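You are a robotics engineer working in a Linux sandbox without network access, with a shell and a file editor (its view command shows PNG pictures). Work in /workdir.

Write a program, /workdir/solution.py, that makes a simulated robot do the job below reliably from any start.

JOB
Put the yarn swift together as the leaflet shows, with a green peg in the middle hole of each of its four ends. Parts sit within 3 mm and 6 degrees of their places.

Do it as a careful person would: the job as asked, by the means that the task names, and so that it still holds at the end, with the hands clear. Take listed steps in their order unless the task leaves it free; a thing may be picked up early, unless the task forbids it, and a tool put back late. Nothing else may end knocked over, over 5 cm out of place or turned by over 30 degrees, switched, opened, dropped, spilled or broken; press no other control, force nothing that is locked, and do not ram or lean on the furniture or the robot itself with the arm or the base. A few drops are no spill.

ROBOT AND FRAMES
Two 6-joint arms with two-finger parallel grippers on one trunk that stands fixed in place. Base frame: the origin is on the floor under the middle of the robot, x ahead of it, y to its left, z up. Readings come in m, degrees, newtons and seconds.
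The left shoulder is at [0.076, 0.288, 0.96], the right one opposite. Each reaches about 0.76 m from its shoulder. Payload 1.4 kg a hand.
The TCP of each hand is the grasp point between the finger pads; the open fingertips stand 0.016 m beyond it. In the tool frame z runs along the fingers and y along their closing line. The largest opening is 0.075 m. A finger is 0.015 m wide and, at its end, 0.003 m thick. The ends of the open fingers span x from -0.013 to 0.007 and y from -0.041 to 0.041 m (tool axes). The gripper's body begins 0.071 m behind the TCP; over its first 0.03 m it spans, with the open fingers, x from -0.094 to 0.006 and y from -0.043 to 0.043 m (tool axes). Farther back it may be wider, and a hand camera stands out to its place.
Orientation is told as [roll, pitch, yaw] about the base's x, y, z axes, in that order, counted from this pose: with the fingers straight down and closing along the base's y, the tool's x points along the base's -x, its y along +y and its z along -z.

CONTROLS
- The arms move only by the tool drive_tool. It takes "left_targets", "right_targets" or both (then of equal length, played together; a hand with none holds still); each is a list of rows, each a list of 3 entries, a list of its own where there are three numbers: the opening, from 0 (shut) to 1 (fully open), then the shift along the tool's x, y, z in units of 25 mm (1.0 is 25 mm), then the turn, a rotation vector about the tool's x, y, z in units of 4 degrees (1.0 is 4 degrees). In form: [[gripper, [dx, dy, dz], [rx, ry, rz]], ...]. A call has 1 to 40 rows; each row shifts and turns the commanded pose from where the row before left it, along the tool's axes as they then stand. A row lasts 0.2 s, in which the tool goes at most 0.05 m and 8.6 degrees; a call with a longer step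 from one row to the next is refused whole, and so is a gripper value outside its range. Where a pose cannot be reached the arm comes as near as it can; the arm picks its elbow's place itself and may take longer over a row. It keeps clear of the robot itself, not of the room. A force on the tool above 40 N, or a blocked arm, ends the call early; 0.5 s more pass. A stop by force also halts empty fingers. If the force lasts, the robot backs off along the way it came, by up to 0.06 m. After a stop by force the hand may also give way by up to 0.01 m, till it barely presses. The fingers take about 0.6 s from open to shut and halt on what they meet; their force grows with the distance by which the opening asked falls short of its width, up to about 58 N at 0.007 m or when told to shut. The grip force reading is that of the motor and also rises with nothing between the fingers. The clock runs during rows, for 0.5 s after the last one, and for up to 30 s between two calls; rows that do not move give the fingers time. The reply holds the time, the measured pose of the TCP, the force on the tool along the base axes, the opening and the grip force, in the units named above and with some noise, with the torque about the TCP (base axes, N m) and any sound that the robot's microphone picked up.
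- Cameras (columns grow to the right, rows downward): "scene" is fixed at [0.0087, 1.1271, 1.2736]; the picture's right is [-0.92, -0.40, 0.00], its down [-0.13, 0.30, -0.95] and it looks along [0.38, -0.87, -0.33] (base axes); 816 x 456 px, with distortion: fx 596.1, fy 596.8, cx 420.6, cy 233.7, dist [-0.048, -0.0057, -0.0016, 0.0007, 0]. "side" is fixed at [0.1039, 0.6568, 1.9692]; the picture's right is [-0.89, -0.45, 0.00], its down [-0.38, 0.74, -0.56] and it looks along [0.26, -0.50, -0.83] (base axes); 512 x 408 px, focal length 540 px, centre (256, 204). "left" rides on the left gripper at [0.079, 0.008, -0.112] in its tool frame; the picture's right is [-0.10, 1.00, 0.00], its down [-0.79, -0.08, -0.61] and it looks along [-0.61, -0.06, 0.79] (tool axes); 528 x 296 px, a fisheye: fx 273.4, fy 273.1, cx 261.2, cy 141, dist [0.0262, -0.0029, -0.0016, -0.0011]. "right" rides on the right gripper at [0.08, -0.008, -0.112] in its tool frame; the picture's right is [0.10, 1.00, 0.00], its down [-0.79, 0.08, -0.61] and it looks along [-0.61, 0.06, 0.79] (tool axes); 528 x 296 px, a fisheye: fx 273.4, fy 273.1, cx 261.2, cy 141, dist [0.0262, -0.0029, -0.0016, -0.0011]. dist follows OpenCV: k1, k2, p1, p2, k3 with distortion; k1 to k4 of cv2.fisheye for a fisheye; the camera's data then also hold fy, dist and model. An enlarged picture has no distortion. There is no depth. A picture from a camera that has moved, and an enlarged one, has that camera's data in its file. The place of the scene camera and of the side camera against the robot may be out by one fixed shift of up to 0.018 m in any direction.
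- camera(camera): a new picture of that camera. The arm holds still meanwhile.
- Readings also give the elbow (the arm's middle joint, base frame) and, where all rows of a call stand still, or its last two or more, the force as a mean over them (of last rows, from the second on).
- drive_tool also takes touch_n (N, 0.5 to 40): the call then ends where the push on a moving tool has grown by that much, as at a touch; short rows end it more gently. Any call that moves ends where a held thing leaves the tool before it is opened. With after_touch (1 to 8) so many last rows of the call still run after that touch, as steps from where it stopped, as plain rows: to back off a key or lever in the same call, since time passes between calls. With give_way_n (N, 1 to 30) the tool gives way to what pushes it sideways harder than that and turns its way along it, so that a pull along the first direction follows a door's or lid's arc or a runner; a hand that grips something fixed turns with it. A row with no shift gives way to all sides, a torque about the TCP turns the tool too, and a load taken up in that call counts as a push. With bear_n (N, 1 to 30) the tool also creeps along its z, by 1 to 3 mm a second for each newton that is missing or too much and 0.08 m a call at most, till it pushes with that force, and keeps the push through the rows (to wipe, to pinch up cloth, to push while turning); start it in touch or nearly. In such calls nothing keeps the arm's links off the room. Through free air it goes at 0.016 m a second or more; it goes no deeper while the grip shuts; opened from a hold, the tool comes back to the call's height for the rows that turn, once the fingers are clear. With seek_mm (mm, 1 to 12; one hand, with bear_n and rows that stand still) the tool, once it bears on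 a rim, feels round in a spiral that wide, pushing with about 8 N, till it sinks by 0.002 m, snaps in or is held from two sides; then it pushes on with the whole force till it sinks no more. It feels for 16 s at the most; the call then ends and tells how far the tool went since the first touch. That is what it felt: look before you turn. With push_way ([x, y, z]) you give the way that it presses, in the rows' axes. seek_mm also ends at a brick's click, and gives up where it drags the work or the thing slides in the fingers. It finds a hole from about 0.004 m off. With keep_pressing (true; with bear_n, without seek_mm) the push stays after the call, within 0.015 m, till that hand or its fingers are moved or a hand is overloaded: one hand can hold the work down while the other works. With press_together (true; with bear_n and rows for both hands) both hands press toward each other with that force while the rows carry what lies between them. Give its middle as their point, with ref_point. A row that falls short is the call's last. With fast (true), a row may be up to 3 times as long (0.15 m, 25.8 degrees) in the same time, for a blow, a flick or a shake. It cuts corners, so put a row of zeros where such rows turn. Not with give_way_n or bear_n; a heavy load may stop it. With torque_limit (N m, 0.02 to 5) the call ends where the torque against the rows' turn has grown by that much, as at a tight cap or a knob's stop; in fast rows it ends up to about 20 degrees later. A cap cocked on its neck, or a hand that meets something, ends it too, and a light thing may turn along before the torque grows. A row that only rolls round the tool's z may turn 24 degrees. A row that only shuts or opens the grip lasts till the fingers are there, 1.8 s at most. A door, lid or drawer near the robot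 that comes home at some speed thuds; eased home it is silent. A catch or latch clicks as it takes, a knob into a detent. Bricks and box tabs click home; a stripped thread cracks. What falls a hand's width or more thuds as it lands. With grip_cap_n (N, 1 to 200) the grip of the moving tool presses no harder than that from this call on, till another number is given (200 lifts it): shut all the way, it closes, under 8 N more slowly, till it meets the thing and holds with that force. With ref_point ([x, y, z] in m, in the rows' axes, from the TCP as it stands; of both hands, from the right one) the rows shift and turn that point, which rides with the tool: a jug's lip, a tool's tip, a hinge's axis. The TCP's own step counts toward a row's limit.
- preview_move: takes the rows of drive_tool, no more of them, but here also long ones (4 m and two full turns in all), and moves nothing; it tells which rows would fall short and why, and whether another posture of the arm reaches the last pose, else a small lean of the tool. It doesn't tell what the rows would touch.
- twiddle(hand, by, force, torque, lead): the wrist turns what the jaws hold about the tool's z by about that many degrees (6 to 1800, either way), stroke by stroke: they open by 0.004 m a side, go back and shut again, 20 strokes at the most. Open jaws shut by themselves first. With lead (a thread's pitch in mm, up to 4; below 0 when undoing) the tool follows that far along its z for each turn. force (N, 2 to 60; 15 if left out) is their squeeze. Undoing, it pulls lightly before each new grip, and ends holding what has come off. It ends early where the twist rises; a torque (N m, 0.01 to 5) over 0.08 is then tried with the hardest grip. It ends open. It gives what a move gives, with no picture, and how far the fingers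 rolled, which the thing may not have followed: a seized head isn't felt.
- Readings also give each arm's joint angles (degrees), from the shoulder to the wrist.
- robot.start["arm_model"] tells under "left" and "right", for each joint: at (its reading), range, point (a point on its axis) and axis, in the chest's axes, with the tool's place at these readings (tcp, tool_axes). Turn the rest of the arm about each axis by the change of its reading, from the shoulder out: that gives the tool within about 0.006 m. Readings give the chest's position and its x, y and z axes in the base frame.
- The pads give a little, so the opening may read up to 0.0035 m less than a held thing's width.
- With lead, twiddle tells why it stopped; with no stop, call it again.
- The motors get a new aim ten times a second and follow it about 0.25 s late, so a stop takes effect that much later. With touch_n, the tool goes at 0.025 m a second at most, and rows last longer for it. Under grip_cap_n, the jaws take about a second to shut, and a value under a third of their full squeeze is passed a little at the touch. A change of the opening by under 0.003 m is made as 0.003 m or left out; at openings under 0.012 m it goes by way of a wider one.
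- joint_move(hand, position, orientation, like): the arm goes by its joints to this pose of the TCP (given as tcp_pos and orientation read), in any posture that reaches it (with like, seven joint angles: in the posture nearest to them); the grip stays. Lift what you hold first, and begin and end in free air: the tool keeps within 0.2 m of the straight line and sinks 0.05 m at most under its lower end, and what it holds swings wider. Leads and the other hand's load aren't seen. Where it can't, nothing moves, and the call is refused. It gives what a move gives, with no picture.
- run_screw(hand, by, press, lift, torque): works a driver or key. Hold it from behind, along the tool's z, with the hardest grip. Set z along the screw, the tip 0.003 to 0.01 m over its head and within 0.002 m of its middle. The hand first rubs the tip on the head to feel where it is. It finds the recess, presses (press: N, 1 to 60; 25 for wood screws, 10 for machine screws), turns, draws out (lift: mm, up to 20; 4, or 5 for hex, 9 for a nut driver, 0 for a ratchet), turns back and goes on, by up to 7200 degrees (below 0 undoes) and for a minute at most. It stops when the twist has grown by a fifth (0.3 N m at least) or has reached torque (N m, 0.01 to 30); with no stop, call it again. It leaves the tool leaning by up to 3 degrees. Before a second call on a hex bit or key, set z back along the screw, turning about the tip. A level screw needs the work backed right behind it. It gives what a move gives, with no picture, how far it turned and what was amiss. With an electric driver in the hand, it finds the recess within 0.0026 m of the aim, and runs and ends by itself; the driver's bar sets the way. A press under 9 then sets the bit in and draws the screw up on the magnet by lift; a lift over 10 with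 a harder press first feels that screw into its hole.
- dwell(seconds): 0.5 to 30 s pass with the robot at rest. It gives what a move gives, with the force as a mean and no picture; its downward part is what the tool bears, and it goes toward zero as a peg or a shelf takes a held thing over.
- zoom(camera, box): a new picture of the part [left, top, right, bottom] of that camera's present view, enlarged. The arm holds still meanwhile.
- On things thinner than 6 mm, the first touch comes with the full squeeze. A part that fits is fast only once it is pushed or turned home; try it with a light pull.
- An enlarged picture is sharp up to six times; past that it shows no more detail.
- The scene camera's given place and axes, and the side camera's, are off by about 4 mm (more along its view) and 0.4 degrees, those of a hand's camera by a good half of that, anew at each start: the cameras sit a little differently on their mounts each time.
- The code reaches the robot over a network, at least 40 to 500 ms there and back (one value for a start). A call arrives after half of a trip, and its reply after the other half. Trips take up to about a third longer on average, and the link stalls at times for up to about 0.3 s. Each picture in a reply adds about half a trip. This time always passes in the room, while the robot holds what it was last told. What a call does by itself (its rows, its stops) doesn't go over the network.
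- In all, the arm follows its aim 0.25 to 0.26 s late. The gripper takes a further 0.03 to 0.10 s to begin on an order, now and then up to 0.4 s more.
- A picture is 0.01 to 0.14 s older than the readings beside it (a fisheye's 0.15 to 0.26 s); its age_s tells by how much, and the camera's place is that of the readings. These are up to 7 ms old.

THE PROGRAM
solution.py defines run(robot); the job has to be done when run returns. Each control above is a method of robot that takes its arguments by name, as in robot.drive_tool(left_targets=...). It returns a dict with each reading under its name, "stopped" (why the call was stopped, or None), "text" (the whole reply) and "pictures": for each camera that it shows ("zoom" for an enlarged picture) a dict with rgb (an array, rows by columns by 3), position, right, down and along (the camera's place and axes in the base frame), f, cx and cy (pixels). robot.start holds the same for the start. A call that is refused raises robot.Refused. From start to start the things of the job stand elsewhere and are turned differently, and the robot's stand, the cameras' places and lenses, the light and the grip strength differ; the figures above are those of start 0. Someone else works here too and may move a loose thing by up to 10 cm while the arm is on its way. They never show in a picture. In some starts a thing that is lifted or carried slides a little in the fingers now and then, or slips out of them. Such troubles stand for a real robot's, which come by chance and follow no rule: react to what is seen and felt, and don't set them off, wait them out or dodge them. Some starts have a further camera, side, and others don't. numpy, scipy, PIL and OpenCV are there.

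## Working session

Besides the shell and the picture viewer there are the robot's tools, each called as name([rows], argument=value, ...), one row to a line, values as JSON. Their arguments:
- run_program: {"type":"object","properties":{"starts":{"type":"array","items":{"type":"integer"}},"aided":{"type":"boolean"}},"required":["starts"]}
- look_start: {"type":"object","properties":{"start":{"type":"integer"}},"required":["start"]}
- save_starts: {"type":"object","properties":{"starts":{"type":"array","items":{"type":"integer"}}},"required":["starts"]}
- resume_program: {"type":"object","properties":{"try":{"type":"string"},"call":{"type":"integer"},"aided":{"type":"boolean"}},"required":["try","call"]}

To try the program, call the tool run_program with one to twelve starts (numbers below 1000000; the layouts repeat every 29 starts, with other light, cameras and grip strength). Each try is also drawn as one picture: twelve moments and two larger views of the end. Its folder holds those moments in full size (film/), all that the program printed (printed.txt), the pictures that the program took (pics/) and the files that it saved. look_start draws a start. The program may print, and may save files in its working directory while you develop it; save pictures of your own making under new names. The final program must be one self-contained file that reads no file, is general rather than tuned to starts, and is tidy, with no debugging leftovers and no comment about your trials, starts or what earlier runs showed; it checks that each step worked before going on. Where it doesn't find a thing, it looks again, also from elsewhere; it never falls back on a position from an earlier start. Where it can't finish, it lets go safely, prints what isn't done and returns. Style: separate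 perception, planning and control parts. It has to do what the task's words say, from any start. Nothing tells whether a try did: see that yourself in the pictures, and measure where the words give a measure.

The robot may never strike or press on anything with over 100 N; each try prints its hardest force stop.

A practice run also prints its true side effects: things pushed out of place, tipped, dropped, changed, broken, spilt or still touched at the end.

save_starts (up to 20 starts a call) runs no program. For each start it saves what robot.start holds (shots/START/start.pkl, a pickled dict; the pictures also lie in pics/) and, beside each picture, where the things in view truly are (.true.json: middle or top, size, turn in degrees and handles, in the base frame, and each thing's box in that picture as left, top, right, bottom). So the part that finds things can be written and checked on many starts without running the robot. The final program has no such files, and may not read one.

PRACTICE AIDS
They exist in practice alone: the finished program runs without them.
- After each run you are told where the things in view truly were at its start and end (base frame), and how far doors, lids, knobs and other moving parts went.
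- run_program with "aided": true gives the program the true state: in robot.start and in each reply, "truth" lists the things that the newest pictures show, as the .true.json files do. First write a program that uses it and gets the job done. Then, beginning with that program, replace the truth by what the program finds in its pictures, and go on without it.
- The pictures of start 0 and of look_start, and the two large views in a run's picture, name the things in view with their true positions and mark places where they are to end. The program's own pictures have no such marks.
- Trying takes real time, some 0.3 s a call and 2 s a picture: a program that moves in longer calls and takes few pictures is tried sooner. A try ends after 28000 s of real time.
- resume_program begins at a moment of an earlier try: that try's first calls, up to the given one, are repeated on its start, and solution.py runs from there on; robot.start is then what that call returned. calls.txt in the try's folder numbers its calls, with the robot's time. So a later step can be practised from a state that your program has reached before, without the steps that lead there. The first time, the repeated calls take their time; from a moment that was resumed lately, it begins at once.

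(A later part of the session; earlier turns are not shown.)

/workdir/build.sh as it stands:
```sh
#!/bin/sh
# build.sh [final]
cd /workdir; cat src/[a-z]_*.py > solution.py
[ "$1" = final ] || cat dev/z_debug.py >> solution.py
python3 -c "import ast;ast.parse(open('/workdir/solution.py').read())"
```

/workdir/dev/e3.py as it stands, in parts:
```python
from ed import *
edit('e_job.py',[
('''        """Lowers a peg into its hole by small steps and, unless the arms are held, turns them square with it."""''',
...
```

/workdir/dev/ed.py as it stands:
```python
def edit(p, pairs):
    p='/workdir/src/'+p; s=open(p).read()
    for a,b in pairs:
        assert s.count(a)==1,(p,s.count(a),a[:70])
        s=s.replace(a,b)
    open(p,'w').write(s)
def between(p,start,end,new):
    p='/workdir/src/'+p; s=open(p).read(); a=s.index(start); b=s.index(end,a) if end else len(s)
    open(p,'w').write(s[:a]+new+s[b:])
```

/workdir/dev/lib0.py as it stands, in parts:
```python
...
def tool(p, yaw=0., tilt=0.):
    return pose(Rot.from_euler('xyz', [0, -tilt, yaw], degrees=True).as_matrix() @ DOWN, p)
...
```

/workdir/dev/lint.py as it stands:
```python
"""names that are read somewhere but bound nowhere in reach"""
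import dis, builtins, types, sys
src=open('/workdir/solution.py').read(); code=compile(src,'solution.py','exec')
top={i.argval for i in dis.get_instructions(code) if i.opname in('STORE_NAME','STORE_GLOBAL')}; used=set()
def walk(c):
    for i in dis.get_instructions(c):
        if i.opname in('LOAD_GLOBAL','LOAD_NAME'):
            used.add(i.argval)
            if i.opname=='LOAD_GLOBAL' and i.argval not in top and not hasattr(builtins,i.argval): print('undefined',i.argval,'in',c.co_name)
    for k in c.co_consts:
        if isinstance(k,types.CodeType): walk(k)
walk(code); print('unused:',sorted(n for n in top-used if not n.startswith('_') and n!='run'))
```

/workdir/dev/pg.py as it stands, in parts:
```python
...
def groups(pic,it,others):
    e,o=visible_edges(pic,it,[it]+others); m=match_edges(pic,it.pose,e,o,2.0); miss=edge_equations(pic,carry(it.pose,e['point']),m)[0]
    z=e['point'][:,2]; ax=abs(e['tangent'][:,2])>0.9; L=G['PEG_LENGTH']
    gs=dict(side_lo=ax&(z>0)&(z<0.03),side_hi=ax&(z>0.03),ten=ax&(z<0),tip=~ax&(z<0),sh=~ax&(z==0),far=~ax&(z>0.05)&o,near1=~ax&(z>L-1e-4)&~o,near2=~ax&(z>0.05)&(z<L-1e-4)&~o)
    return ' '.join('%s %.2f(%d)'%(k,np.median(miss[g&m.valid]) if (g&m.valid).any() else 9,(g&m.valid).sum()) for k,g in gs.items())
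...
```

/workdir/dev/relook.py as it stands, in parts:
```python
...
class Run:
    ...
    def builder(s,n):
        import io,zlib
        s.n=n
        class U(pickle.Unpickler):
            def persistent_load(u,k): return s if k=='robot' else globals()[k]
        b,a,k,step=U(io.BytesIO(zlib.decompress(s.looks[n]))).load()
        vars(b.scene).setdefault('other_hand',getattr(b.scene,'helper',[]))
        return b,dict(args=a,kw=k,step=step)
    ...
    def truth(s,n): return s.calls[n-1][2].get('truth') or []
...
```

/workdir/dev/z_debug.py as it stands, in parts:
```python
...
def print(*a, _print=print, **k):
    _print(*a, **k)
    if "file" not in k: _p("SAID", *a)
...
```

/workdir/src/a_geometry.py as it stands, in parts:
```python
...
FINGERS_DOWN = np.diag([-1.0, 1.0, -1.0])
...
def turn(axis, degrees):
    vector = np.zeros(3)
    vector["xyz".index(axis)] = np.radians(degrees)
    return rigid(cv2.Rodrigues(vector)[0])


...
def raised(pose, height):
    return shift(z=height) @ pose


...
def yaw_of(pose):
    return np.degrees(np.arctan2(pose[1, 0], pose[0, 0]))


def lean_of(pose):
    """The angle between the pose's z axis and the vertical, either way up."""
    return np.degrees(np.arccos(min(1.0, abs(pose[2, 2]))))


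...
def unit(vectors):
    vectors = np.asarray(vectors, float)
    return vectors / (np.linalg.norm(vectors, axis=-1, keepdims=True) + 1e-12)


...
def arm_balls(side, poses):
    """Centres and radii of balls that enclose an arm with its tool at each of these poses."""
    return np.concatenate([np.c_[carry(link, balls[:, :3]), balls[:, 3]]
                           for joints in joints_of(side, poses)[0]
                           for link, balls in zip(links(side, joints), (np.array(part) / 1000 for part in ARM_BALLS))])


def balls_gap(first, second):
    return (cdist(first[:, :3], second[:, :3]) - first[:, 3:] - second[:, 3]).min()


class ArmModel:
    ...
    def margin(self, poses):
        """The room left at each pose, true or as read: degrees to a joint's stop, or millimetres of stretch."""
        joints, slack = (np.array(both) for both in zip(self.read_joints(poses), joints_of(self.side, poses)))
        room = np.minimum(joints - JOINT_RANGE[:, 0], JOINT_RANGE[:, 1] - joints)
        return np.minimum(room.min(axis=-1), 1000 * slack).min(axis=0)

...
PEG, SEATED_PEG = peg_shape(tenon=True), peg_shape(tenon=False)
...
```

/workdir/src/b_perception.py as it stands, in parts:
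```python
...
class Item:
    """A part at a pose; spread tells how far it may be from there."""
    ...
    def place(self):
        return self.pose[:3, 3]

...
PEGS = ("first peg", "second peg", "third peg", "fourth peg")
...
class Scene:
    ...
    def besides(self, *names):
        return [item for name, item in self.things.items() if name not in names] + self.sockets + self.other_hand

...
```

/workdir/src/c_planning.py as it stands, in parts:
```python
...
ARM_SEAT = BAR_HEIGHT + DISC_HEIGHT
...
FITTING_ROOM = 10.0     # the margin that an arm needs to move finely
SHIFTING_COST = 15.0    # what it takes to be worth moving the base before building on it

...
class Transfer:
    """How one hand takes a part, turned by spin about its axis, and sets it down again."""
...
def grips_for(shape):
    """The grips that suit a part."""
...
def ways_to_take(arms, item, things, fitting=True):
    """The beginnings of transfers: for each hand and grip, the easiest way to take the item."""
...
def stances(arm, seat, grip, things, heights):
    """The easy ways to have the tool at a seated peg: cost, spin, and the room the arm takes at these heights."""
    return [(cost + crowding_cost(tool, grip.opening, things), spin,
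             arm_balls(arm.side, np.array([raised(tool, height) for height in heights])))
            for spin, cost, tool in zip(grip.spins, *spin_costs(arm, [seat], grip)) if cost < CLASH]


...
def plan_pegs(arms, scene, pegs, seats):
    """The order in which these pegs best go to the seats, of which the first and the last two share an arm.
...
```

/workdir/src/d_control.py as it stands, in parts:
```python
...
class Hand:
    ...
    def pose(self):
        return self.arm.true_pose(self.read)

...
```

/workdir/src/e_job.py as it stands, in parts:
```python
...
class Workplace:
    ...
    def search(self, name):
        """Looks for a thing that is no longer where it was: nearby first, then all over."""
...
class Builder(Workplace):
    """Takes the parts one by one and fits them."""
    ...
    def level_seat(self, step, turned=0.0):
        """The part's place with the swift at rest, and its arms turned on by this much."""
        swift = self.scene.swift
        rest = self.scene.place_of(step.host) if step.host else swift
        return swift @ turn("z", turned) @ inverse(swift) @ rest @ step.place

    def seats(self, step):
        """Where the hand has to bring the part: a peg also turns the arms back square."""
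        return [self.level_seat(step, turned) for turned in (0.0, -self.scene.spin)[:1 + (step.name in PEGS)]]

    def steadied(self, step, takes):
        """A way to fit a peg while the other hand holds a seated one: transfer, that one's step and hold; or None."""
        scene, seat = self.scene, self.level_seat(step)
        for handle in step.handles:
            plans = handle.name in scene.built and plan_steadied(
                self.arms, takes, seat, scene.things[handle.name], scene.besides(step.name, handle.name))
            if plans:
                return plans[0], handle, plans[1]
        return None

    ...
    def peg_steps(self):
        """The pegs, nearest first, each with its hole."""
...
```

```bash
cd /workdir/dev; sed -n 140,215p ../src/c_planning.py; cat > t95.py <<'E'
"""every soft grip on a seated peg: what moved"""
from relook import *
import re
rows=[]
for f in sorted(glob.glob('/workdir/runs/'+sys.argv[1]+'_start*')):
    if not os.path.exists(f+'/rec.pkl'): continue
    try: R=Run(f)
    except Exception as e: print(f,e); continue
    for n,c in enumerate(R.calls,1):
        if c[1].get('grip_cap_n')!=3: continue
        side='left' if 'left_targets' in c[1] else 'right'
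        if n+1>len(R.calls): continue
        def st(m):
            T=R.truth(m); b=[t for t in T if t['name'].endswith('base')]
            if not b: return None
            return np.array(b[0]['centre']),[t for t in T if t['name'].endswith('swift arm')],[t for t in T if 'yarn peg' in t['name']]
        A,B,C=st(n-1),st(n),st(n+1)
        if not(A and B and C): continue
        tcp=np.array(c[2][side+'_tcp_pos'])
        if not A[2] or not B[2]: continue
        def near(S,p): return min(S[2],key=lambda t:np.linalg.norm(np.array(t['centre'])-p))
        pa=near(A,tcp); 
        if abs(pa['centre'][2]-0.822)>0.012 or np.linalg.norm((pa['centre']-A[0])[:2])>0.12: continue
        pb=near(B,np.array(pa['centre'])); pc=near(C,np.array(pa['centre']))
        ori=c[2][side+'_orientation']; Rm=Rotation.from_euler('xyz',ori,degrees=True).as_matrix()@FINGERS_DOWN
        rad=unit((np.array(pa['centre'])-A[0])[:2]); y=unit(Rm[:2,1]); ang=np.degrees(np.arccos(abs(rad@y)))
        d=(np.array(pb['centre'])-pa['centre'])*1000; d2=(np.array(pc['centre'])-pa['centre'])*1000
        move=max(np.linalg.norm(B[0]-A[0]),np.linalg.norm(C[0]-A[0]))*1000
        arms=A[1]; k=int(np.argmax([abs(np.cos(np.radians(t['yaw']))*rad[0]+np.sin(np.radians(t['yaw']))*rad[1]) for t in arms]))
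        up='U' if arms[k]['tilt']>90 else 'L'
        tl=lambda S:max(min(t['tilt'],180-t['tilt']) for t in S[1])
        npeg=sum(abs(t['centre'][2]-0.822)<0.006 and np.linalg.norm((t['centre']-A[0])[:2])<0.12 for t in A[2])
        p0=np.array(R.calls[n-2][2].get(side+'_tcp_pos') or R.calls[n-3][2].get(side+'_tcp_pos') or tcp)
        print(f[-14:],n,side[0],up,'pegs',npeg,'ang%3.0f'%ang,'tilt%3.0f'%np.degrees(np.arccos(-Rm[2,2])),'z%4.0f'%(1000*(tcp[2]-0.822)),'dt%.1f'%(c[2]['time_s']-[x[2]['time_s'] for x in R.calls[:n-1] if 'time_s' in x[2]][-1]),
              'w%.1f %.1f'%(1000*c[2][side+'_gripper_width'],1000*R.calls[n][2][side+'_gripper_width']),'gf%.0f %.0f'%(c[2][side+'_grasp_force'],R.calls[n][2][side+'_grasp_force']),
              'dy%5.1f dz%5.1f | %5.1f %5.1f'%(d[:2]@y,d[2],d2[:2]@y,d2[2]),'base%.1f'%move,'armtilt',tl(B),tl(C),'***' if move>1.5 else '')
E
python3 t95.py '05[4-9]' > t95.out; wc -l t95.out; grep -c '\*\*\*' t95.out; cut -c1-150 t95.out | tail -75
```

```text
def stances(arm, seat, grip, things, heights):
    """The easy ways to have the tool at a seated peg: cost, spin, and the room the arm takes at these heights."""
    return [(cost + crowding_cost(tool, grip.opening, things), spin,
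             arm_balls(arm.side, np.array([raised(tool, height) for height in heights])))
            for spin, cost, tool in zip(grip.spins, *spin_costs(arm, [seat], grip)) if cost < CLASH]


def plan_steadied(arms, takes, seat, handle, things):
    """The easiest way to end one of these transfers at a seat while the other hand holds the handle, a seated peg.

    Returns the transfer, whose cost includes that of the hold, and the hold; or None.
    """
    best, limit = None, CLASH
    for worker, helper in itertools.permutations(arms):
        puts = [(replace(take, seat_spin=spin, cost=take.cost + cost), balls)
                for take in takes if take.arm is worker and take.grip.fine and take.cost < CLASH
                for cost, spin, balls in stances(worker, seat, take.grip, things, (0.0, 0.06, 0.12))]
        holds = [(Transfer(helper, grip, spin, spin, 0.5 * (cost + grip.cost)), balls)
                 for grip in grips_for(SEATED_PEG) if puts
                 for cost, spin, balls in stances(helper, handle.pose, grip, things, (0.0, 0.09))]
        for (put, its_balls), (hold, other_balls) in itertools.product(puts, holds):
            if put.cost + hold.cost < limit:
                gap = balls_gap(its_balls, other_balls)
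                cost = put.cost + hold.cost + 1000 * max(0.0, 0.04 - gap)
                if gap > 0.012 and cost < limit:
                    best, limit = (replace(put, cost=cost), hold), cost
    return best


def plan_pegs(arms, scene, pegs, seats):
    """The order in which these pegs best go to the seats, of which the first and the last two share an arm.

    The first two pegs go into different arms, so that each can be held while its arm gets the other one;
    the first is also held while the second goes in.
    """
    @functools.cache
    def cost(seat, filled):
        peg, seated = scene.things[pegs[len(filled)]], {k: Item(SEATED_PEG, seats[k]) for k in filled}
        handle = seated.pop(seat ^ 1 if seat ^ 1 in filled else min(filled, default=None), None)
        things = scene.besides(*pegs[:len(filled) + 1]) + list(seated.values())
        takes = ways_to_take(arms, peg, things)
        if handle:
            plans = plan_steadied(arms, takes, seats[seat], handle, things)
            return plans[0].cost if plans else 3 * CLASH
        transfer = plan_transfer(takes, [seats[seat]], things)
        return transfer.cost if transfer else 3 * CLASH

    return min((order for order in itertools.permutations(range(4)) if order[0] ^ 1 != order[1]),
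               key=lambda order: sum(cost(seat, frozenset(order[:k])) for k, seat in enumerate(order)))


def table_points(scene, inset, step):
    """Points that are surely well on the table: those within the span of the two boards."""
    rim = np.concatenate([carry(board.pose, board.shape.edges["point"]) for board in scene.boards()])
    span = cv2.convexHull(rim[:, :2].astype(np.float32))
    return [(x, y) for x in np.arange(0.3, 0.66, step) for y in np.arange(-0.27, 0.28, step)
            if cv2.pointPolygonTest(span, (x, y), True) > inset]


def plan_relay(arms, scene, name, takes, seats):
    """A place from which the part can be taken for fitting, and the transfer that gets it there; or None."""
    item, things = scene.things[name], scene.besides(name)
    points = item.shape.edges["point"][::3]
    middle = shift(*np.mean(item.shape.bounds(), axis=0))
    attitude = (LYING if item.shape.colour == GREEN else np.eye(4)) @ inverse(middle)
    yaws, rest = range(0, 360, 360 if item.shape is DISC else 45), TABLE - carry(attitude, points)[:, 2].min()
    places = [level(x, y, rest, yaw) @ attitude for x, y in table_points(scene, 0.05, 0.04) for yaw in yaws]
    places = [place for place in places
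              if nearest_gap(carry(place, points) * (1, 1, 0) + (TABLE + 0.003) * UP, things) > 0.02]
    if item.shape is PEG and lean_of(item.pose) > 86:
        pivot = (item.pose @ middle)[:3, 3]
        places += [swayed(pivot, np.radians([0, 0, 0, 0, 0, yaw])) @ item.pose for yaw in yaws[1:]]
    onward = [plan_transfer(ways_to_take(arms, replace(item, pose=place), things), seats, things) for place in places]
    best = (2 * CLASH, None)
    for cost, k in sorted((plan.cost, k) for k, plan in enumerate(onward) if plan and plan.cost < CLASH):
        transfer = cost < best[0] and plan_transfer(takes, [places[k]], things, fitting=False)
148 t95.out
3
s/056_start130 157 l L pegs 2 ang 76 tilt 22 z  22 dt3.7 w15.5 14.9 gf4 48 dy  0.0 dz  0.0 |   0.0   0.0 base0.0 armtilt 0 0 
s/056_start130 356 l L pegs 1 ang 89 tilt 23 z  22 dt3.7 w15.5 14.6 gf4 53 dy  0.0 dz  1.0 |   0.0   1.0 base0.0 armtilt 0 0 
s/057_start130 68 l U pegs 1 ang 15 tilt 37 z  18 dt3.8 w15.5 14.9 gf5 53 dy -0.9 dz  0.0 |  -0.9   0.0 base0.0 armtilt 0 0 
s/057_start130 144 l L pegs 2 ang 77 tilt 22 z  18 dt3.9 w15.5 14.9 gf3 54 dy  0.0 dz  0.0 |  -0.9   0.0 base0.0 armtilt 0 0 
s/057_start130 219 l U pegs 3 ang 29 tilt 22 z  21 dt3.7 w15.5 14.9 gf5 49 dy  0.0 dz  0.0 |   0.0   0.0 base0.0 armtilt 0 0 
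s/058_start125 215 l L pegs 1 ang 58 tilt 43 z  20 dt3.7 w15.4 14.6 gf6 56 dy  0.7 dz  0.0 |   0.7   0.0 base0.0 armtilt 0 0 
s/058_start125 262 l U pegs 2 ang 17 tilt 36 z  18 dt3.1 w15.4 14.6 gf5 54 dy -1.4 dz  0.0 |  -0.5   2.0 base0.0 armtilt 0 0 
s/058_start125 319 l L pegs 3 ang 43 tilt 21 z  16 dt3.2 w15.5 14.6 gf5 51 dy -0.5 dz  0.0 |  -0.5   0.0 base0.0 armtilt 0 0 
s/058_start127 297 l U pegs 1 ang 30 tilt 24 z  27 dt3.2 w15.7 14.7 gf2 55 dy  1.8 dz  0.0 |   1.8   0.0 base0.0 armtilt 0 0 
s/058_start127 386 l L pegs 2 ang 46 tilt 46 z  34 dt3.8 w15.4 14.7 gf6 56 dy  0.0 dz  0.0 |   0.0   0.0 base0.0 armtilt 0 0 
s/058_start127 447 l U pegs 3 ang 29 tilt 24 z  27 dt3.3 w15.4 15.0 gf4 55 dy  0.0 dz  0.0 |   0.5   0.0 base0.0 armtilt 0 0 
s/058_start133 230 l L pegs 1 ang 63 tilt 42 z  31 dt3.7 w15.6 14.6 gf2 58 dy  0.6 dz  0.0 |   1.4   0.0 base0.0 armtilt 0 0 
s/058_start133 293 l L pegs 2 ang 62 tilt 20 z  14 dt3.7 w15.6 14.6 gf5 58 dy  0.6 dz  0.0 |   0.6   0.0 base0.0 armtilt 0 0 
s/058_start133 348 l U pegs 3 ang 12 tilt 19 z  12 dt3.8 w15.3 14.6 gf5 51 dy -0.7 dz  0.0 |  -0.7  -1.0 base0.0 armtilt 0 1 
s/058_start133 409 l U pegs 4 ang 13 tilt 20 z  18 dt3.6 w15.6 14.6 gf4 52 dy  0.7 dz  0.0 |   0.0   0.0 base0.0 armtilt 0 0 
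s/058_start146 208 l L pegs 1 ang 53 tilt 46 z  29 dt4.2 w15.3 14.5 gf8 59 dy  0.0 dz  0.0 |  -0.6   0.0 base0.0 armtilt 0 0 
s/058_start146 261 l L pegs 2 ang 51 tilt 25 z  27 dt3.9 w15.3 14.5 gf8 59 dy -0.6 dz  0.0 |  -0.6   0.0 base0.0 armtilt 0 0 
s/058_start146 328 l U pegs 3 ang  7 tilt 31 z  20 dt3.4 w15.4 14.7 gf5 59 dy  0.0 dz  0.0 |   0.0   0.0 base0.0 armtilt 0 0 
s/058_start147 228 l U pegs 1 ang 14 tilt 38 z  18 dt3.5 w15.5 14.8 gf3 56 dy  0.0 dz  0.0 |  -0.9   0.0 base0.0 armtilt 0 0 
s/058_start147 291 l U pegs 2 ang 16 tilt 23 z  21 dt3.5 w15.5 15.1 gf5 52 dy  0.0 dz  0.0 |   0.0   0.0 base0.0 armtilt 0 0 
s/058_start147 356 l L pegs 3 ang 75 tilt 22 z  18 dt3.5 w15.5 14.8 gf3 56 dy  0.9 dz  0.0 |   0.9   0.0 base0.0 armtilt 0 0 
s/058_start148 230 l L pegs 1 ang 67 tilt 43 z  16 dt3.0 w15.9 14.6 gf2 56 dy  0.8 dz  0.0 |   0.8   0.0 base0.0 armtilt 0 0 
s/058_start148 289 l U pegs 2 ang  7 tilt 30 z  16 dt3.1 w15.3 14.6 gf5 53 dy -0.6 dz  0.0 |  -0.6   0.0 base0.0 armtilt 0 0 
s/058_start148 402 l L pegs 3 ang 53 tilt 20 z  17 dt3.2 w15.3 14.6 gf6 59 dy -2.2 dz  0.0 |  -2.2   0.0 base0.0 armtilt 0 0 
s/058_start149 241 l U pegs 1 ang 26 tilt 21 z  15 dt4.1 w15.4 14.6 gf6 54 dy  0.0 dz  0.0 |   0.0   0.0 base0.0 armtilt 0 0 
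s/058_start149 292 l L pegs 2 ang 48 tilt 44 z  20 dt3.9 w15.4 14.6 gf6 54 dy -0.7 dz  0.0 |  -0.7   0.0 base0.0 armtilt 0 0 
s/058_start149 367 l U pegs 3 ang 26 tilt 22 z  22 dt3.5 w15.4 14.6 gf5 52 dy -0.9 dz  1.0 |  -0.5   3.0 base0.0 armtilt 0 0 
s/058_start150 251 l U pegs 1 ang 61 tilt 45 z  24 dt3.8 w14.8 13.8 gf7 57 dy  1.4 dz  0.0 |   1.4   0.0 base0.0 armtilt 0 0 
s/058_start150 314 l L pegs 2 ang 14 tilt 45 z  29 dt3.8 w14.6 13.7 gf7 57 dy  0.9 dz  0.0 |   0.9   0.0 base0.0 armtilt 0 0 
s/058_start150 371 l U pegs 3 ang 46 tilt 23 z  17 dt3.3 w15.5 14.5 gf5 54 dy -0.9 dz  0.0 |  -0.9   0.0 base0.0 armtilt 0 0 
s/058_start151 224 r L pegs 1 ang 32 tilt 36 z   4 dt4.0 w15.4 14.8 gf5 54 dy -0.9 dz  0.0 |  -0.9   0.0 base0.0 armtilt 0 0 
s/058_start151 284 l L pegs 2 ang 44 tilt 32 z  25 dt4.8 w15.4 14.5 gf7 56 dy  0.0 dz  0.0 |   0.0   0.0 base0.0 armtilt 0 0 
s/058_start151 350 l U pegs 3 ang 17 tilt 14 z  17 dt4.2 w15.7 14.5 gf5 54 dy  1.0 dz  0.0 |   1.0   0.0 base0.0 armtilt 0 0 
s/058_start152 210 l L pegs 1 ang 14 tilt 22 z  20 dt3.5 w15.3 14.6 gf4 54 dy  0.0 dz  1.0 |   0.0   1.0 base0.0 armtilt 0 0 
s/058_start152 276 l L pegs 2 ang 31 tilt 21 z  18 dt3.7 w15.6 14.6 gf5 55 dy  0.0 dz  0.0 |   0.0   0.0 base0.0 armtilt 0 0 
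s/058_start152 325 l U pegs 3 ang 60 tilt 21 z  18 dt3.7 w15.6 14.6 gf5 55 dy  0.0 dz  0.0 |   0.0   0.0 base0.0 armtilt 0 0 
s/058_start153 241 l L pegs 1 ang 61 tilt 43 z  18 dt4.0 w15.5 14.9 gf7 55 dy  0.0 dz  0.0 |   0.9   0.0 base0.0 armtilt 0 0 
s/058_start153 302 l U pegs 2 ang 28 tilt 21 z  19 dt3.4 w15.5 14.9 gf4 55 dy  0.0 dz  0.0 |   0.0   0.0 base0.0 armtilt 0 0 
s/058_start153 353 l L pegs 3 ang 77 tilt 21 z  16 dt3.9 w15.5 14.9 gf7 55 dy  0.0 dz  0.0 |   0.0   0.0 base0.0 armtilt 0 0 
s/058_start154 219 l L pegs 1 ang 58 tilt 43 z  17 dt3.1 w15.8 14.9 gf2 54 dy  0.0 dz  0.0 |   0.0   0.0 base0.0 armtilt 0 0 
s/058_start154 280 l U pegs 2 ang 17 tilt 36 z  19 dt3.1 w15.5 14.9 gf4 56 dy  0.5 dz  0.0 |   0.5  -1.0 base0.0 armtilt 0 0 
s/058_start154 347 l L pegs 3 ang 42 tilt 22 z  22 dt3.1 w15.5 14.9 gf3 50 dy -0.4 dz  0.0 |  -0.4   0.0 base0.0 armtilt 0 0 
s/059_start155 196 l L pegs 1 ang 32 tilt 36 z  20 dt4.4 w15.4 14.7 gf6 49 dy  0.0 dz  0.0 |   0.0   0.0 base0.0 armtilt 0 0 
s/059_start155 269 l U pegs 2 ang 14 tilt 39 z  27 dt4.0 w15.4 14.7 gf6 50 dy  0.0 dz  1.0 |   0.0  -2.0 base0.0 armtilt 0 1 
s/059_start155 320 l L pegs 3 ang 17 tilt 21 z  22 dt3.6 w15.4 14.7 gf5 49 dy  0.0 dz  0.0 |   0.0   0.0 base0.0 armtilt 0 0 
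s/059_start156 281 l U pegs 1 ang 14 tilt 24 z  22 dt3.7 w15.5 14.6 gf6 55 dy  1.0 dz  0.0 |   1.0   0.0 base0.0 armtilt 0 0 
s/059_start156 340 l L pegs 2 ang 46 tilt 46 z  32 dt3.2 w15.5 14.6 gf5 49 dy  0.0 dz  0.0 |   0.0   0.0 base0.0 armtilt 0 0 
s/059_start156 387 l U pegs 3 ang 30 tilt 24 z  23 dt3.2 w15.5 14.8 gf4 49 dy  0.0 dz  0.0 |   0.0   0.0 base0.0 armtilt 0 0 
s/059_start157 204 l U pegs 1 ang 28 tilt 41 z  33 dt3.8 w15.4 14.9 gf7 54 dy  0.0 dz  0.0 |   0.0   0.0 base0.0 armtilt 0 0 
s/059_start157 263 l L pegs 2 ang 17 tilt 35 z  19 dt3.2 w15.4 14.6 gf4 49 dy  0.0 dz  0.0 |   0.0   0.0 base0.0 armtilt 0 0 
s/059_start157 334 l U pegs 3 ang 28 tilt 19 z  16 dt3.3 w15.7 14.9 gf3 51 dy  0.0 dz  0.0 |   0.0   0.0 base0.0 armtilt 0 0 
s/059_start158 224 l U pegs 1 ang 14 tilt 24 z  23 dt3.4 w15.9 14.7 gf1 54 dy -0.2 dz  0.0 |  -0.2   0.0 base0.0 armtilt 0 0 
s/059_start158 291 l L pegs 2 ang 45 tilt 40 z  31 dt4.1 w15.3 14.4 gf8 60 dy  0.7 dz  0.0 |   0.7   0.0 base0.0 armtilt 0 0 
s/059_start158 350 l U pegs 3 ang  1 tilt 24 z  21 dt3.4 w15.6 14.7 gf6 54 dy -0.0 dz  2.0 |   1.0   2.0 base11.2 armtilt 1 1 ***
s/059_start159 263 r U pegs 1 ang 73 tilt 40 z   9 dt3.2 w15.5 14.6 gf5 54 dy -1.0 dz  0.0 |  -1.0   0.0 base0.0 armtilt 0 0 
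s/059_start159 331 l U pegs 2 ang 14 tilt 44 z  21 dt3.4 w15.5 14.6 gf5 54 dy  0.0 dz  2.0 |   0.0   2.0 base0.0 armtilt 0 0 
s/059_start159 386 l L pegs 3 ang 17 tilt 22 z  19 dt3.4 w15.7 14.6 gf6 51 dy  1.7 dz  0.0 |   0.9   0.0 base5.8 armtilt 4 5 ***
s/059_start160 239 l U pegs 1 ang 42 tilt 43 z  21 dt3.7 w15.1 14.6 gf6 52 dy  0.7 dz  0.0 |   0.7   0.0 base0.0 armtilt 0 0 
s/059_start160 302 l U pegs 2 ang 41 tilt 20 z  22 dt3.2 w15.4 14.6 gf6 50 dy  0.7 dz  0.0 |   1.4   0.0 base0.0 armtilt 0 0 
s/059_start160 355 l L pegs 3 ang 17 tilt 43 z  22 dt3.1 w15.4 14.6 gf5 46 dy -0.3 dz  0.0 |   0.0   0.0 base0.0 armtilt 0 0 
s/059_start161 214 l L pegs 1 ang 16 tilt 11 z  11 dt4.4 w15.4 14.6 gf6 53 dy  1.0 dz  0.0 |   1.0   0.0 base0.0 armtilt 0 0 
s/059_start161 285 l U pegs 2 ang 30 tilt 36 z  15 dt4.0 w15.3 14.3 gf4 49 dy -0.9 dz  0.0 |  -0.9   0.0 base0.0 armtilt 0 0 
s/059_start161 360 l L pegs 3 ang  2 tilt 11 z  13 dt3.9 w15.8 14.7 gf2 48 dy  1.0 dz  0.0 |   1.0   0.0 base2.0 armtilt 0 0 ***
s/059_start162 260 l L pegs 1 ang 77 tilt 41 z  33 dt4.3 w15.2 14.4 gf7 58 dy  0.0 dz  0.0 |   0.0   0.0 base0.0 armtilt 0 0 
s/059_start162 319 l U pegs 2 ang 27 tilt 19 z  12 dt3.7 w15.6 14.4 gf6 56 dy  0.0 dz  0.0 |   0.0   1.0 base0.0 armtilt 0 0 
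s/059_start162 376 l L pegs 3 ang 78 tilt 19 z  14 dt3.4 w15.6 14.4 gf5 56 dy  1.4 dz  0.0 |   1.4   0.0 base0.0 armtilt 0 0 
s/059_start163 211 l L pegs 1 ang 47 tilt 43 z  36 dt3.2 w15.4 14.8 gf5 55 dy  0.0 dz  0.0 |   0.0   0.0 base0.0 armtilt 0 0 
s/059_start163 270 l L pegs 2 ang 63 tilt 21 z  19 dt3.1 w15.7 14.8 gf4 50 dy -0.5 dz  0.0 |  -0.5   0.0 base0.0 armtilt 0 0 
s/059_start163 321 l U pegs 3 ang 27 tilt 20 z  13 dt3.2 w15.7 14.5 gf4 55 dy  0.8 dz  0.0 |   0.8   0.0 base0.0 armtilt 0 0 
s/059_start175 225 l L pegs 1 ang 54 tilt 47 z  24 dt4.6 w15.2 14.8 gf7 60 dy -1.4 dz  0.0 |  -1.4   0.0 base0.0 armtilt 0 0 
s/059_start175 272 l L pegs 2 ang 53 tilt 24 z  20 dt4.0 w15.6 14.4 gf5 56 dy -1.4 dz  0.0 |  -0.6   0.0 base0.0 armtilt 0 0 
s/059_start175 325 l U pegs 3 ang  8 tilt 31 z  19 dt4.0 w15.6 14.6 gf5 57 dy -1.3 dz -1.0 |  -1.3   0.0 base1.4 armtilt 1 0 
s/059_start176 242 l U pegs 1 ang 14 tilt 38 z  43 dt3.9 w15.5 14.6 gf5 56 dy -0.9 dz  0.0 |  -0.9   0.0 base0.0 armtilt 0 0 
s/059_start176 299 l L pegs 2 ang 74 tilt 22 z  22 dt3.9 w15.5 14.6 gf5 51 dy  0.0 dz  0.0 |   0.0   0.0 base0.0 armtilt 0 0 
s/059_start176 354 l U pegs 3 ang 17 tilt 23 z  25 dt4.0 w15.5 14.6 gf5 56 dy -0.9 dz  0.0 |  -0.9   0.0 base0.0 armtilt 0 0 
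```

```bash
cd /workdir/dev; python3 t95.py '0[345][0-9]' > t95.out 2>&1; wc -l t95.out; python3 - <<'E'
import re,collections
L=[l for l in open('t95.out') if 'ang' in l]
S=collections.defaultdict(list)
for l in L:
    ang=int(re.search(r'ang *(\d+)',l)[1]); base=float(re.search(r'base([\d.]+)',l)[1]); t=max(map(int,re.search(r'armtilt (\d+) (\d+)',l).groups()))
    pegs=int(re.search(r'pegs (\d)',l)[1])
    S[min(ang//15,5),pegs].append((base,t))
    if base>0.9 or t>1: print(l.rstrip()[:150])
for k in sorted(S): print(k,len(S[k]),'moved',sum(b>0.9 for b,t in S[k]),'rattle',sum(b>3 for b,t in S[k]),'tilt',sum(t>0 for b,t in S[k]))
E
```

```text
153 t95.out
s/054_start118 298 l U pegs 2 ang 31 tilt 22 z  22 dt4.0 w15.4 14.6 gf8 57 dy -0.3 dz  0.0 |  -0.3   0.0 base1.0 armtilt 0 0
s/059_start158 350 l U pegs 3 ang  1 tilt 24 z  21 dt3.4 w15.6 14.7 gf6 54 dy -0.0 dz  2.0 |   1.0   2.0 base11.2 armtilt 1 1 ***
s/059_start159 386 l L pegs 3 ang 17 tilt 22 z  19 dt3.4 w15.7 14.6 gf6 51 dy  1.7 dz  0.0 |   0.9   0.0 base5.8 armtilt 4 5 ***
s/059_start161 360 l L pegs 3 ang  2 tilt 11 z  13 dt3.9 w15.8 14.7 gf2 48 dy  1.0 dz  0.0 |   1.0   0.0 base2.0 armtilt 0 0 ***
s/059_start175 325 l U pegs 3 ang  8 tilt 31 z  19 dt4.0 w15.6 14.6 gf5 57 dy -1.3 dz -1.0 |  -1.3   0.0 base1.4 armtilt 1 0
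(0, 1) 9 moved 0 rattle 0 tilt 0
(0, 2) 6 moved 0 rattle 0 tilt 1
(0, 3) 10 moved 3 rattle 1 tilt 4
(0, 4) 3 moved 0 rattle 0 tilt 0
(1, 1) 12 moved 0 rattle 0 tilt 0
(1, 2) 13 moved 0 rattle 0 tilt 0
(1, 3) 18 moved 1 rattle 1 tilt 1
(2, 1) 6 moved 0 rattle 0 tilt 0
(2, 2) 7 moved 1 rattle 0 tilt 0
(2, 3) 7 moved 0 rattle 0 tilt 0
(3, 1) 11 moved 0 rattle 0 tilt 0
(3, 2) 15 moved 0 rattle 0 tilt 0
(3, 3) 4 moved 0 rattle 0 tilt 0
(4, 1) 9 moved 0 rattle 0 tilt 0
(4, 2) 7 moved 0 rattle 0 tilt 1
(4, 3) 4 moved 0 rattle 0 tilt 0
(5, 1) 3 moved 0 rattle 0 tilt 0
(5, 2) 6 moved 0 rattle 0 tilt 0
(5, 3) 3 moved 0 rattle 0 tilt 0
```

```bash
cd /workdir/dev; sed -n 215,332p ../src/c_planning.py; cat common.py | head -40
```

```text
        transfer = cost < best[0] and plan_transfer(takes, [places[k]], things, fitting=False)
        if transfer and cost + transfer.cost < best[0]:
            best = cost + transfer.cost, (places[k], transfer)
    return best[1]


def plan_drag(arms, scene, name):
    """How to draw a flat part nearer to an arm, best with a corner of the fingertips in its bore; or None."""
    item, things = scene.things[name], scene.besides(name)
    arm = min(arms, key=lambda arm: np.linalg.norm(item.place - ARM_ROOT[arm.side]))
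    away = (item.place - ARM_ROOT[arm.side]) * (1, 1, 0)
    bearing = np.degrees(np.arctan2(away[1], away[0]))
    rim = carry(raised(item.pose, 0.002), item.shape.edges["point"][::3])
    ways = []
    for aside in (0, 20, -20, 40, -40, 60, -60):
        steps = -np.arange(0.005, 0.13, 0.005)[:, None] * turn("z", bearing + aside)[:3, 0]
        ways += list(itertools.takewhile(lambda way: nearest_gap(rim + way, things) > 0.002, steps))[2:][::-3]

    def cost(tool, way):
        tools = [shift(*item.place + share * way) @ tool for share in (0, 1)]
        return sum(reach_cost(arm.margin(raised(pose, 0.02)), FITTING_ROOM) + crowding_cost(pose, 0.0, things)
                   for pose in tools)

    attitudes = [on_fingertips(pointing(tilt) @ turn("z", spin))
                 for tilt in range(40, 70, 4) for spin in (-75, -60, -45, 45, 60, 75)]
    ways.sort(key=lambda way: np.linalg.norm(away + way) + 0.1 * np.linalg.norm(way))
    for lead, way in itertools.product((0.0, 0.012), ways):
        touch = shift(*lead * unit(way)) @ level(0, 0, rim[:, 2].max() - 0.002 - item.place[2], bearing)
        tool = min((touch @ attitude for attitude in attitudes), key=lambda tool: cost(tool, way))
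        if cost(tool, way) < CLASH:
            return Drag(arm, tool, way)
    return None


def footprint():
    """Points around the crossed feet."""
    bar = np.array([(x, y * BAR_WIDTH, 0) for x in np.linspace(-0.5, 0.5, 13) * FOOT_LENGTH for y in (-0.5, 0.5)])
    return np.r_[bar, carry(turn("z", 90), bar)]


def site_costs(sites, bar_arm, peg_arm, boards, loose):
    """What it would cost to build the swift with its base at each of these poses."""
    def cheapest(arm, seats, shape, spins):
        margins = [(arm.margin(raised(seats @ turn("z", spin) @ grip.tool, 0.04)), grip.cost)
                   for grip in grips_for(shape) for spin in spins]
        return np.min([np.minimum(reach_cost(margin), CLASH - margin) + cost for margin, cost in margins], axis=0)

    costs = sum(2 * cheapest(bar_arm, sites @ level(0, 0, ARM_SEAT, yaw), FOOT, (0, 180)) for yaw in (0, 90))
    for yaw in range(0, 360, 90):
        holes = (sites @ turn("z", yaw) @ shift(PEG_HOLE, 0, ARM_SEAT + BAR_HEIGHT / 2))[:, :3, 3]
        away = holes - ARM_ROOT[peg_arm.side]
        seats = np.tile(np.eye(4), (len(sites), 1, 1))
        seats[:, :3, 3] = holes
        seats[:, :3, :3] = Rotation.from_rotvec(np.outer(np.arctan2(away[:, 1], away[:, 0]), UP)).as_matrix()
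        costs = costs + cheapest(peg_arm, seats, SEATED_PEG, (0,))
    feet = (footprint() @ sites[:, :3, :3].transpose(0, 2, 1) + sites[:, None, :3, 3]).reshape(-1, 3)
    gaps = [np.ones(len(feet))]
    for item in boards + loose:
        feet[:, 2] = item.place[2] - 0.002 * (item.shape is BOARD)
        gaps.append(item.shape.distance(carry(inverse(item.pose), feet)) - 0.02 * (item.shape is DISC))
    gap = np.min(gaps, axis=0).reshape(len(sites), -1).min(axis=1)
    return costs + np.where(gap > 0.012, 1000 * np.maximum(0.03 - gap, 0), np.inf)


def plan_site(arms, scene):
    """Where to bring the base, between the boards, so that it suits both arms; None if it may stay."""
    base, boards = scene.things["base"], scene.boards()
    loose = [item for item in scene.besides("base", *BOARDS) if not item.held]
    bar_arm, peg_arm = sorted(arms, key=lambda arm: -SIDES[arm.side] * scene.things["lower arm"].place[1])
    sites = np.array([level(x, y, TABLE + BAR_HEIGHT / 2, yaw) for yaw in range(0, 180, 15)
                      for x, y in table_points(scene, carry(turn("z", yaw), footprint())[:, 0].max() - 0.005, 0.015)])
    costs = site_costs(np.r_[base.pose[None], sites], bar_arm, peg_arm, boards, loose)
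    outside = np.linalg.norm(sites[:, :3, 3] - base.place, axis=1).min() > 0.02
    best, takes = (costs[0] + CLASH * outside, None), ways_to_take(arms, base, scene.besides("base"))
    for k in np.argsort(costs[1:])[:40]:
        if costs[k + 1] + SHIFTING_COST < best[0]:
            transfer = plan_transfer(takes, [sites[k]], scene.besides("base"))
            if transfer:
                best = min(best, (costs[k + 1] + SHIFTING_COST + 0.2 * transfer.cost, k), key=lambda pair: pair[0])
    return None if best[1] is None else sites[best[1]]


def rest_pose(side):
    return level(0.24, 0.34 * SIDES[side], TABLE + 0.28) @ pointing(10)


def overview(arm, point, swing=0.0):
    """A tool pose from which the hand's camera has the surroundings of the point in clear view."""
    away = np.subtract(point[:2], ARM_ROOT[arm.side][:2])
    target = level(*point[:2], TABLE + 0.04, np.degrees(np.arctan2(away[1], away[0])) + swing)
    poses = np.array([target @ pointing(tilt) @ turn("y", -sight) @ shift(z=-distance) @ turn("y", sight)
                      @ shift(*-CAMERA_PLACE) for distance in (0.45, 0.4, 0.35) for sight in (17, 11)
                      for tilt in (25, 20, 30, 15, 10, 38)])
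    poses = poses[poses[:, 2, 3] > TABLE + 0.19]
    return poses[np.argmax(np.minimum(arm.margin(poses), 11))]


def blend(side, start, end, shares):
    """Poses on the straight line between two, turning as the joints would."""
    first, last = joints_of(side, np.array([start, end]))[0]
    poses = [forward(side, first + share * (last - first)) for share in shares]
    return [rigid(pose[:3, :3], start[:3, 3] + share * (end - start)[:3, 3]) for pose, share in zip(poses, shares)]


def plan_route(arm, start, goal, opening, load, things):
    """Waypoints to the goal: straight if the way is free, else as little higher as needed."""
    points = np.concatenate([*gripper_points(opening), load])

    def gap(poses):
        return nearest_gap(np.concatenate([carry(pose, points) for pose in poses]), things)

    needed = min(0.018, 0.9 * gap([start]), 0.9 * gap([goal]))
    for lift in np.arange(0.0, 0.2, 0.02):
        height = min(start[2, 3], goal[2, 3]) + lift
        first, last = (raised(pose, max(0.0, height - pose[2, 3])) for pose in (start, goal))
        if gap(blend(arm.side, first, last, np.linspace(0, 1, 25))) >= needed:
            break
    return [first, last, goal]
import sys, pickle, time, glob, os
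sys.path.insert(0,'/workdir/dev')
from mont import mont
for _f in sorted(glob.glob('/workdir/src/[a-z]_*.py')):
    exec(compile(open(_f).read(), _f, 'exec'))
np.set_printoptions(precision=2, suppress=True, linewidth=170)
def rpose(r,h): return rigid(Rotation.from_euler('xyz', r[h+'_orientation'], degrees=True).as_matrix() @ FINGERS_DOWN, r[h+'_tcp_pos'])
def overlay(pic, items, others=(), S=1.5, gain=170):
    im=cv2.resize(np.clip(pic.rgb[...,::-1]*gain,0,255).astype(np.uint8),None,fx=S,fy=S,interpolation=cv2.INTER_CUBIC)
    for k,it in enumerate(items):
        e,o=visible_edges(pic,it,list(items)+list(others))
        if not len(e): continue
        f=match_edges(pic,it.pose,e,o,2.0); P=carry(it.pose,e['point']); miss=edge_equations(pic,P,f)[0]
        for u,g in zip(pic.project(P)[0],f.valid&(abs(miss)<1.2)):
            cv2.circle(im,tuple(((u+0.5)*S-0.5).round().astype(int)),1,(255,255,0) if g else (0,0,255),-1)
        cv2.putText(im,'%.2f/%d'%(it.support,it.seen),(5,40+18*k),0,0.5,(0,255,255),1)
    return im
```

```bash
cd /workdir; python3 - <<'E'
import sys; sys.path.insert(0,'dev')
from ed import *
edit('c_planning.py',[
('''def plan_steadied(arms, takes, seat, handle, things):
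    """The easiest way to end one of these transfers at a seat while the other hand holds the handle, a seated peg.
''','''def jolting_cost(tool, hub):
    """The cost of gripping a seated peg along its arm: only across it can the arm turn to meet the fingers."""
    along = abs(unit(tool[:2, 3] - hub[:2]) @ tool[:2, 1])
    return JOLT * max(0.0, along**2 - 0.3)


def plan_steadied(arms, takes, seat, handle, hub, things):
    """The easiest way to end one of these transfers at a seat while the other hand holds the handle, a seated peg.
'''),
('''        holds = [(Transfer(helper, grip, spin, spin, 0.5 * (cost + grip.cost)), balls)
                 for grip in grips_for(SEATED_PEG) if puts
                 for cost, spin, balls in stances(helper, handle.pose, grip, things, (0.0, 0.09))]
''','''        holds = [(Transfer(helper, grip, spin, spin, 0.5 * (cost + grip.cost) + jolt), balls)
                 for grip in grips_for(SEATED_PEG) if puts
                 for cost, spin, balls in stances(helper, handle.pose, grip, things, (0.0, 0.09))
                 for jolt in [jolting_cost(handle.pose @ turn("z", spin) @ grip.tool, hub)]]
'''),
('plan_steadied(arms, takes, seats[seat], handle, things)','plan_steadied(arms, takes, seats[seat], handle, scene.swift[:3, 3], things)'),
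('SHIFTING_COST = 15.0 ','JOLT = 40.0\nSHIFTING_COST = 15.0 '),
])
edit('e_job.py',[('''                self.arms, takes, seat, scene.things[handle.name], scene.besides(step.name, handle.name))''','''                self.arms, takes, seat, scene.things[handle.name], scene.swift[:3, 3],
                scene.besides(step.name, handle.name))''')])
E
cat > dev/t96.py <<'E'
"""planned holds for recorded first-peg states, by weight"""
from relook import *
G=plan_pegs.__globals__
for f in sorted(sum([glob.glob('/workdir/runs/'+p) for p in sys.argv[1].split(',')],[])):
    R=Run(f); ks=sorted(-k for k in R.looks if k<0)
    for n in ks:
        b,L=R.builder(-n)
        if L['step'].name in PEGS: break
    else: continue
    print(f[-12:],int(f.split('start')[1])%29,'swift',b.scene.swift[:2,3],'yaw %.0f'%yaw_of(b.scene.swift))
    for W in map(float,sys.argv[2:]):
        G['JOLT']=W; b,L=R.builder(-n); sc=b.scene; t=time.time(); steps=Builder.peg_steps(b); out=''
        for s in steps:
            takes=ways_to_take(b.arms,sc.things[s.name],sc.besides(s.name),fitting=False)
            p=b.steadied(s,takes)
            if p:
                put,h,hold=p; tool=sc.things[h.name].pose@turn('z',hold.spin)@hold.grip.tool; wt=b.level_seat(s)@turn('z',put.seat_spin)@put.grip.tool
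                ang=np.degrees(np.arccos(abs(unit(tool[:2,3]-sc.swift[:2,3])@tool[:2,1])))
                gap=balls_gap(arm_balls(hold.arm.side,np.array([raised(tool,z) for z in (0,.09)])),arm_balls(put.arm.side,np.array([raised(wt,z) for z in (0,.06,.12)])))
                out+=' | %s c%2.0f ang%2.0f t%2.0f m%2.0f/%2.0f g%3.0f'%(hold.arm.side[0]+('=' if h is s.handles[0] else 'x'),put.cost,ang,lean_of(hold.grip.tool),hold.arm.margin(tool),put.arm.margin(wt),1000*gap)
            else: out+=' | -'
            sc.built[s.name]=sc.built[s.host]@s.place; sc.things[s.name]=Item(SEATED_PEG,b.level_seat(s))
        print('  W%3.0f'%W,out)
E
cd dev; time python3 t96.py '059_*' 0 40
```

```text
059_start155 10 swift [ 0.35 -0.07] yaw 83
  W  0  | - | lx c 3 ang30 t35 m49/51 g 42 | l= c 4 ang15 t35 m52/37 g 45 | l= c 1 ang15 t20 m58/45 g 41
  W 40  | - | lx c 8 ang75 t42 m36/37 g 40 | l= c 4 ang60 t35 m52/64 g 40 | l= c 1 ang75 t20 m53/51 g 47
059_start156 11 swift [ 0.5  -0.04] yaw 0
  W  0  | - | lx c 5 ang30 t20 m44/58 g 41 | l= c14 ang45 t42 m64/40 g 44 | l= c 1 ang15 t20 m43/51 g 44
  W 40  | - | lx c 8 ang90 t35 m41/60 g 42 | l= c19 ang60 t42 m66/40 g 35 | l= c 2 ang60 t28 m53/51 g 62
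059_start157 12 swift [0.44 0.04] yaw 10
  W  0  | - | lx c18 ang60 t42 m46/40 g 38 | l= c 4 ang15 t35 m52/65 g 51 | l= c 1 ang45 t20 m57/46 g 41
  W 40  | - | lx c18 ang60 t42 m46/40 g 38 | l= c 7 ang60 t28 m49/58 g 45 | l= c 1 ang60 t20 m55/46 g 48
059_start158 13 swift [0.44 0.01] yaw 0
  W  0  | - | lx c 4 ang30 t20 m56/55 g 41 | l= c 8 ang45 t35 m50/45 g 42 | l= c 1 ang 0 t20 m54/54 g 50
  W 40  | - | lx c 7 ang90 t35 m50/56 g 42 | l= c 8 ang60 t42 m44/47 g 41 | l= c 1 ang75 t20 m47/54 g 48
059_start159 14 swift [0.43 0.05] yaw -45
  W  0  | - | lx c30 ang15 t35 m60/77 g 20 | l= c 1 ang30 t20 m49/56 g 55 | l= c 2 ang75 t20 m53/53 g 55
  W 40  | - | lx c40 ang90 t42 m32/31 g 23 | l= c 2 ang75 t20 m53/53 g 55 | l= c 3 ang60 t20 m43/62 g 45
059_start160 15 swift [ 0.41 -0.05] yaw -0
  W  0  | - | lx c 5 ang45 t35 m57/42 g 41 | l= c 1 ang45 t20 m57/61 g 41 | l= c 6 ang15 t42 m53/46 g 57
  W 40  | - | lx c 6 ang60 t35 m60/41 g 45 | l= c 1 ang60 t20 m55/61 g 48 | l= c10 ang60 t35 m49/40 g 39
059_start161 16 swift [0.36 0.02] yaw 90
  W  0  | - | lx c 5 ang15 t10 m49/51 g 38 | l= c 4 ang30 t35 m38/42 g 44 | l= c 1 ang 0 t10 m48/48 g 42
  W 40  | - | lx c 8 ang75 t42 m32/51 g 40 | l= c 5 ang60 t35 m41/55 g 40 | l= c 1 ang75 t20 m57/48 g 47
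059_start162 17 swift [0.42 0.05] yaw -45
  W  0  | - | lx c25 ang75 t42 m31/44 g 28 | l= c 1 ang30 t20 m49/60 g 55 | l= c 2 ang75 t20 m53/58 g 55
  W 40  | - | lx c25 ang75 t42 m31/44 g 28 | l= c 2 ang75 t20 m53/58 g 55 | l= c 3 ang60 t20 m43/59 g 45
059_start163 18 swift [0.41 0.05] yaw -60
  W  0  | - | lx c17 ang45 t42 m32/49 g 36 | l= c 1 ang60 t20 m53/47 g 52 | l= c 1 ang30 t20 m48/58 g 42
  W 40  | - | lx c17 ang60 t42 m31/49 g 36 | l= c 1 ang60 t20 m53/47 g 52 | l= c 2 ang60 t20 m46/57 g 45
059_start175 1 swift [ 0.39 -0.02] yaw -75
  W  0  | - | lx c 6 ang60 t42 m33/55 g 49 | l= c 1 ang60 t20 m57/59 g 58 | l= c 2 ang 0 t28 m46/54 g 46
  W 40  | - | lx c 6 ang60 t42 m33/55 g 49 | l= c 1 ang60 t20 m57/59 g 58 | l= c 5 ang60 t28 m51/45 g 39
059_start176 2 swift [0.42 0.05] yaw -45
  W  0  | - | lx c30 ang15 t35 m62/75 g 21 | l= c 2 ang75 t20 m52/46 g 55 | l= c 1 ang15 t20 m50/51 g 58
  W 40  | - | lx c 7 ang60 t42 m38/57 g 42 | r= c32 ang90 t20 m51/61 g 46 | l= c 2 ang75 t20 m52/46 g 55
real	7m4.283s
user	7m3.845s
sys	0m0.119s
```

```bash
cd /workdir; grep -n "SOCKET_TOP *[,=]\|SOCKET_TOP =" src/a_geometry.py | head -3; python3 - <<'E'
import sys; sys.path.insert(0,'dev')
from ed import *
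edit('c_planning.py',[
('''def jolting_cost(tool, hub):
    """The cost of gripping a seated peg along its arm: only across it can the arm turn to meet the fingers."""
    along = abs(unit(tool[:2, 3] - hub[:2]) @ tool[:2, 1])
    return JOLT * max(0.0, along**2 - 0.3)
''','''def jolting_cost(tool, hub, things):
    """The cost of shutting the fingers on a seated peg along its arm.

    The arm can turn to meet fingers that shut across it; others jolt the swift and may shake its pegs out.
    """
    loose = sum(item.shape is SEATED_PEG and item.place[2] > hub[2] + ARM_SEAT for item in things)
    along = unit(tool[:2, 3] - hub[:2]) @ tool[:2, 1]
    return 30 * loose * max(0.0, along**2 - 0.25)
'''),
('''        holds = [(Transfer(helper, grip, spin, spin, 0.5 * (cost + grip.cost) + jolt), balls)
                 for grip in grips_for(SEATED_PEG) if puts
                 for cost, spin, balls in stances(helper, handle.pose, grip, things, (0.0, 0.09))
                 for jolt in [jolting_cost(handle.pose @ turn("z", spin) @ grip.tool, hub)]]
''','''        holds = [(Transfer(helper, grip, spin, spin, 0.5 * (cost + grip.cost)
                           + jolting_cost(handle.pose @ turn("z", spin) @ grip.tool, hub, things)), balls)
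                 for grip in grips_for(SEATED_PEG) if puts
                 for cost, spin, balls in stances(helper, handle.pose, grip, things, (0.0, 0.09))]
'''),
('JOLT = 40.0\n',''),
])
E
./build.sh; python3 dev/lint.py; cd dev; python3 t96.py '059_start15[89]' 0; mkdir -p ../bak/src_19; cp ../src/* ../bak/src_19/
```

```text
273:BOARD_SIZE, RAIL_TOP, SOCKET_TOP = (0.33, 0.25, 0.006), 0.014, 0.024
434:SOCKET = Shape(SLATE, SEATED_PEG.edges, cylinders=[(0.01, BOARD_SIZE[2] - SOCKET_TOP, 0.0, SLATE)])
unused: []
059_start158 13 swift [0.44 0.01] yaw 0
  W  0  | - | lx c 4 ang30 t20 m56/55 g 41 | l= c 8 ang60 t42 m44/47 g 41 | l= c 1 ang75 t20 m47/54 g 48
059_start159 14 swift [0.43 0.05] yaw -45
  W  0  | - | lx c30 ang15 t35 m60/77 g 20 | l= c 2 ang75 t20 m53/53 g 55 | l= c 3 ang60 t20 m43/62 g 45
```

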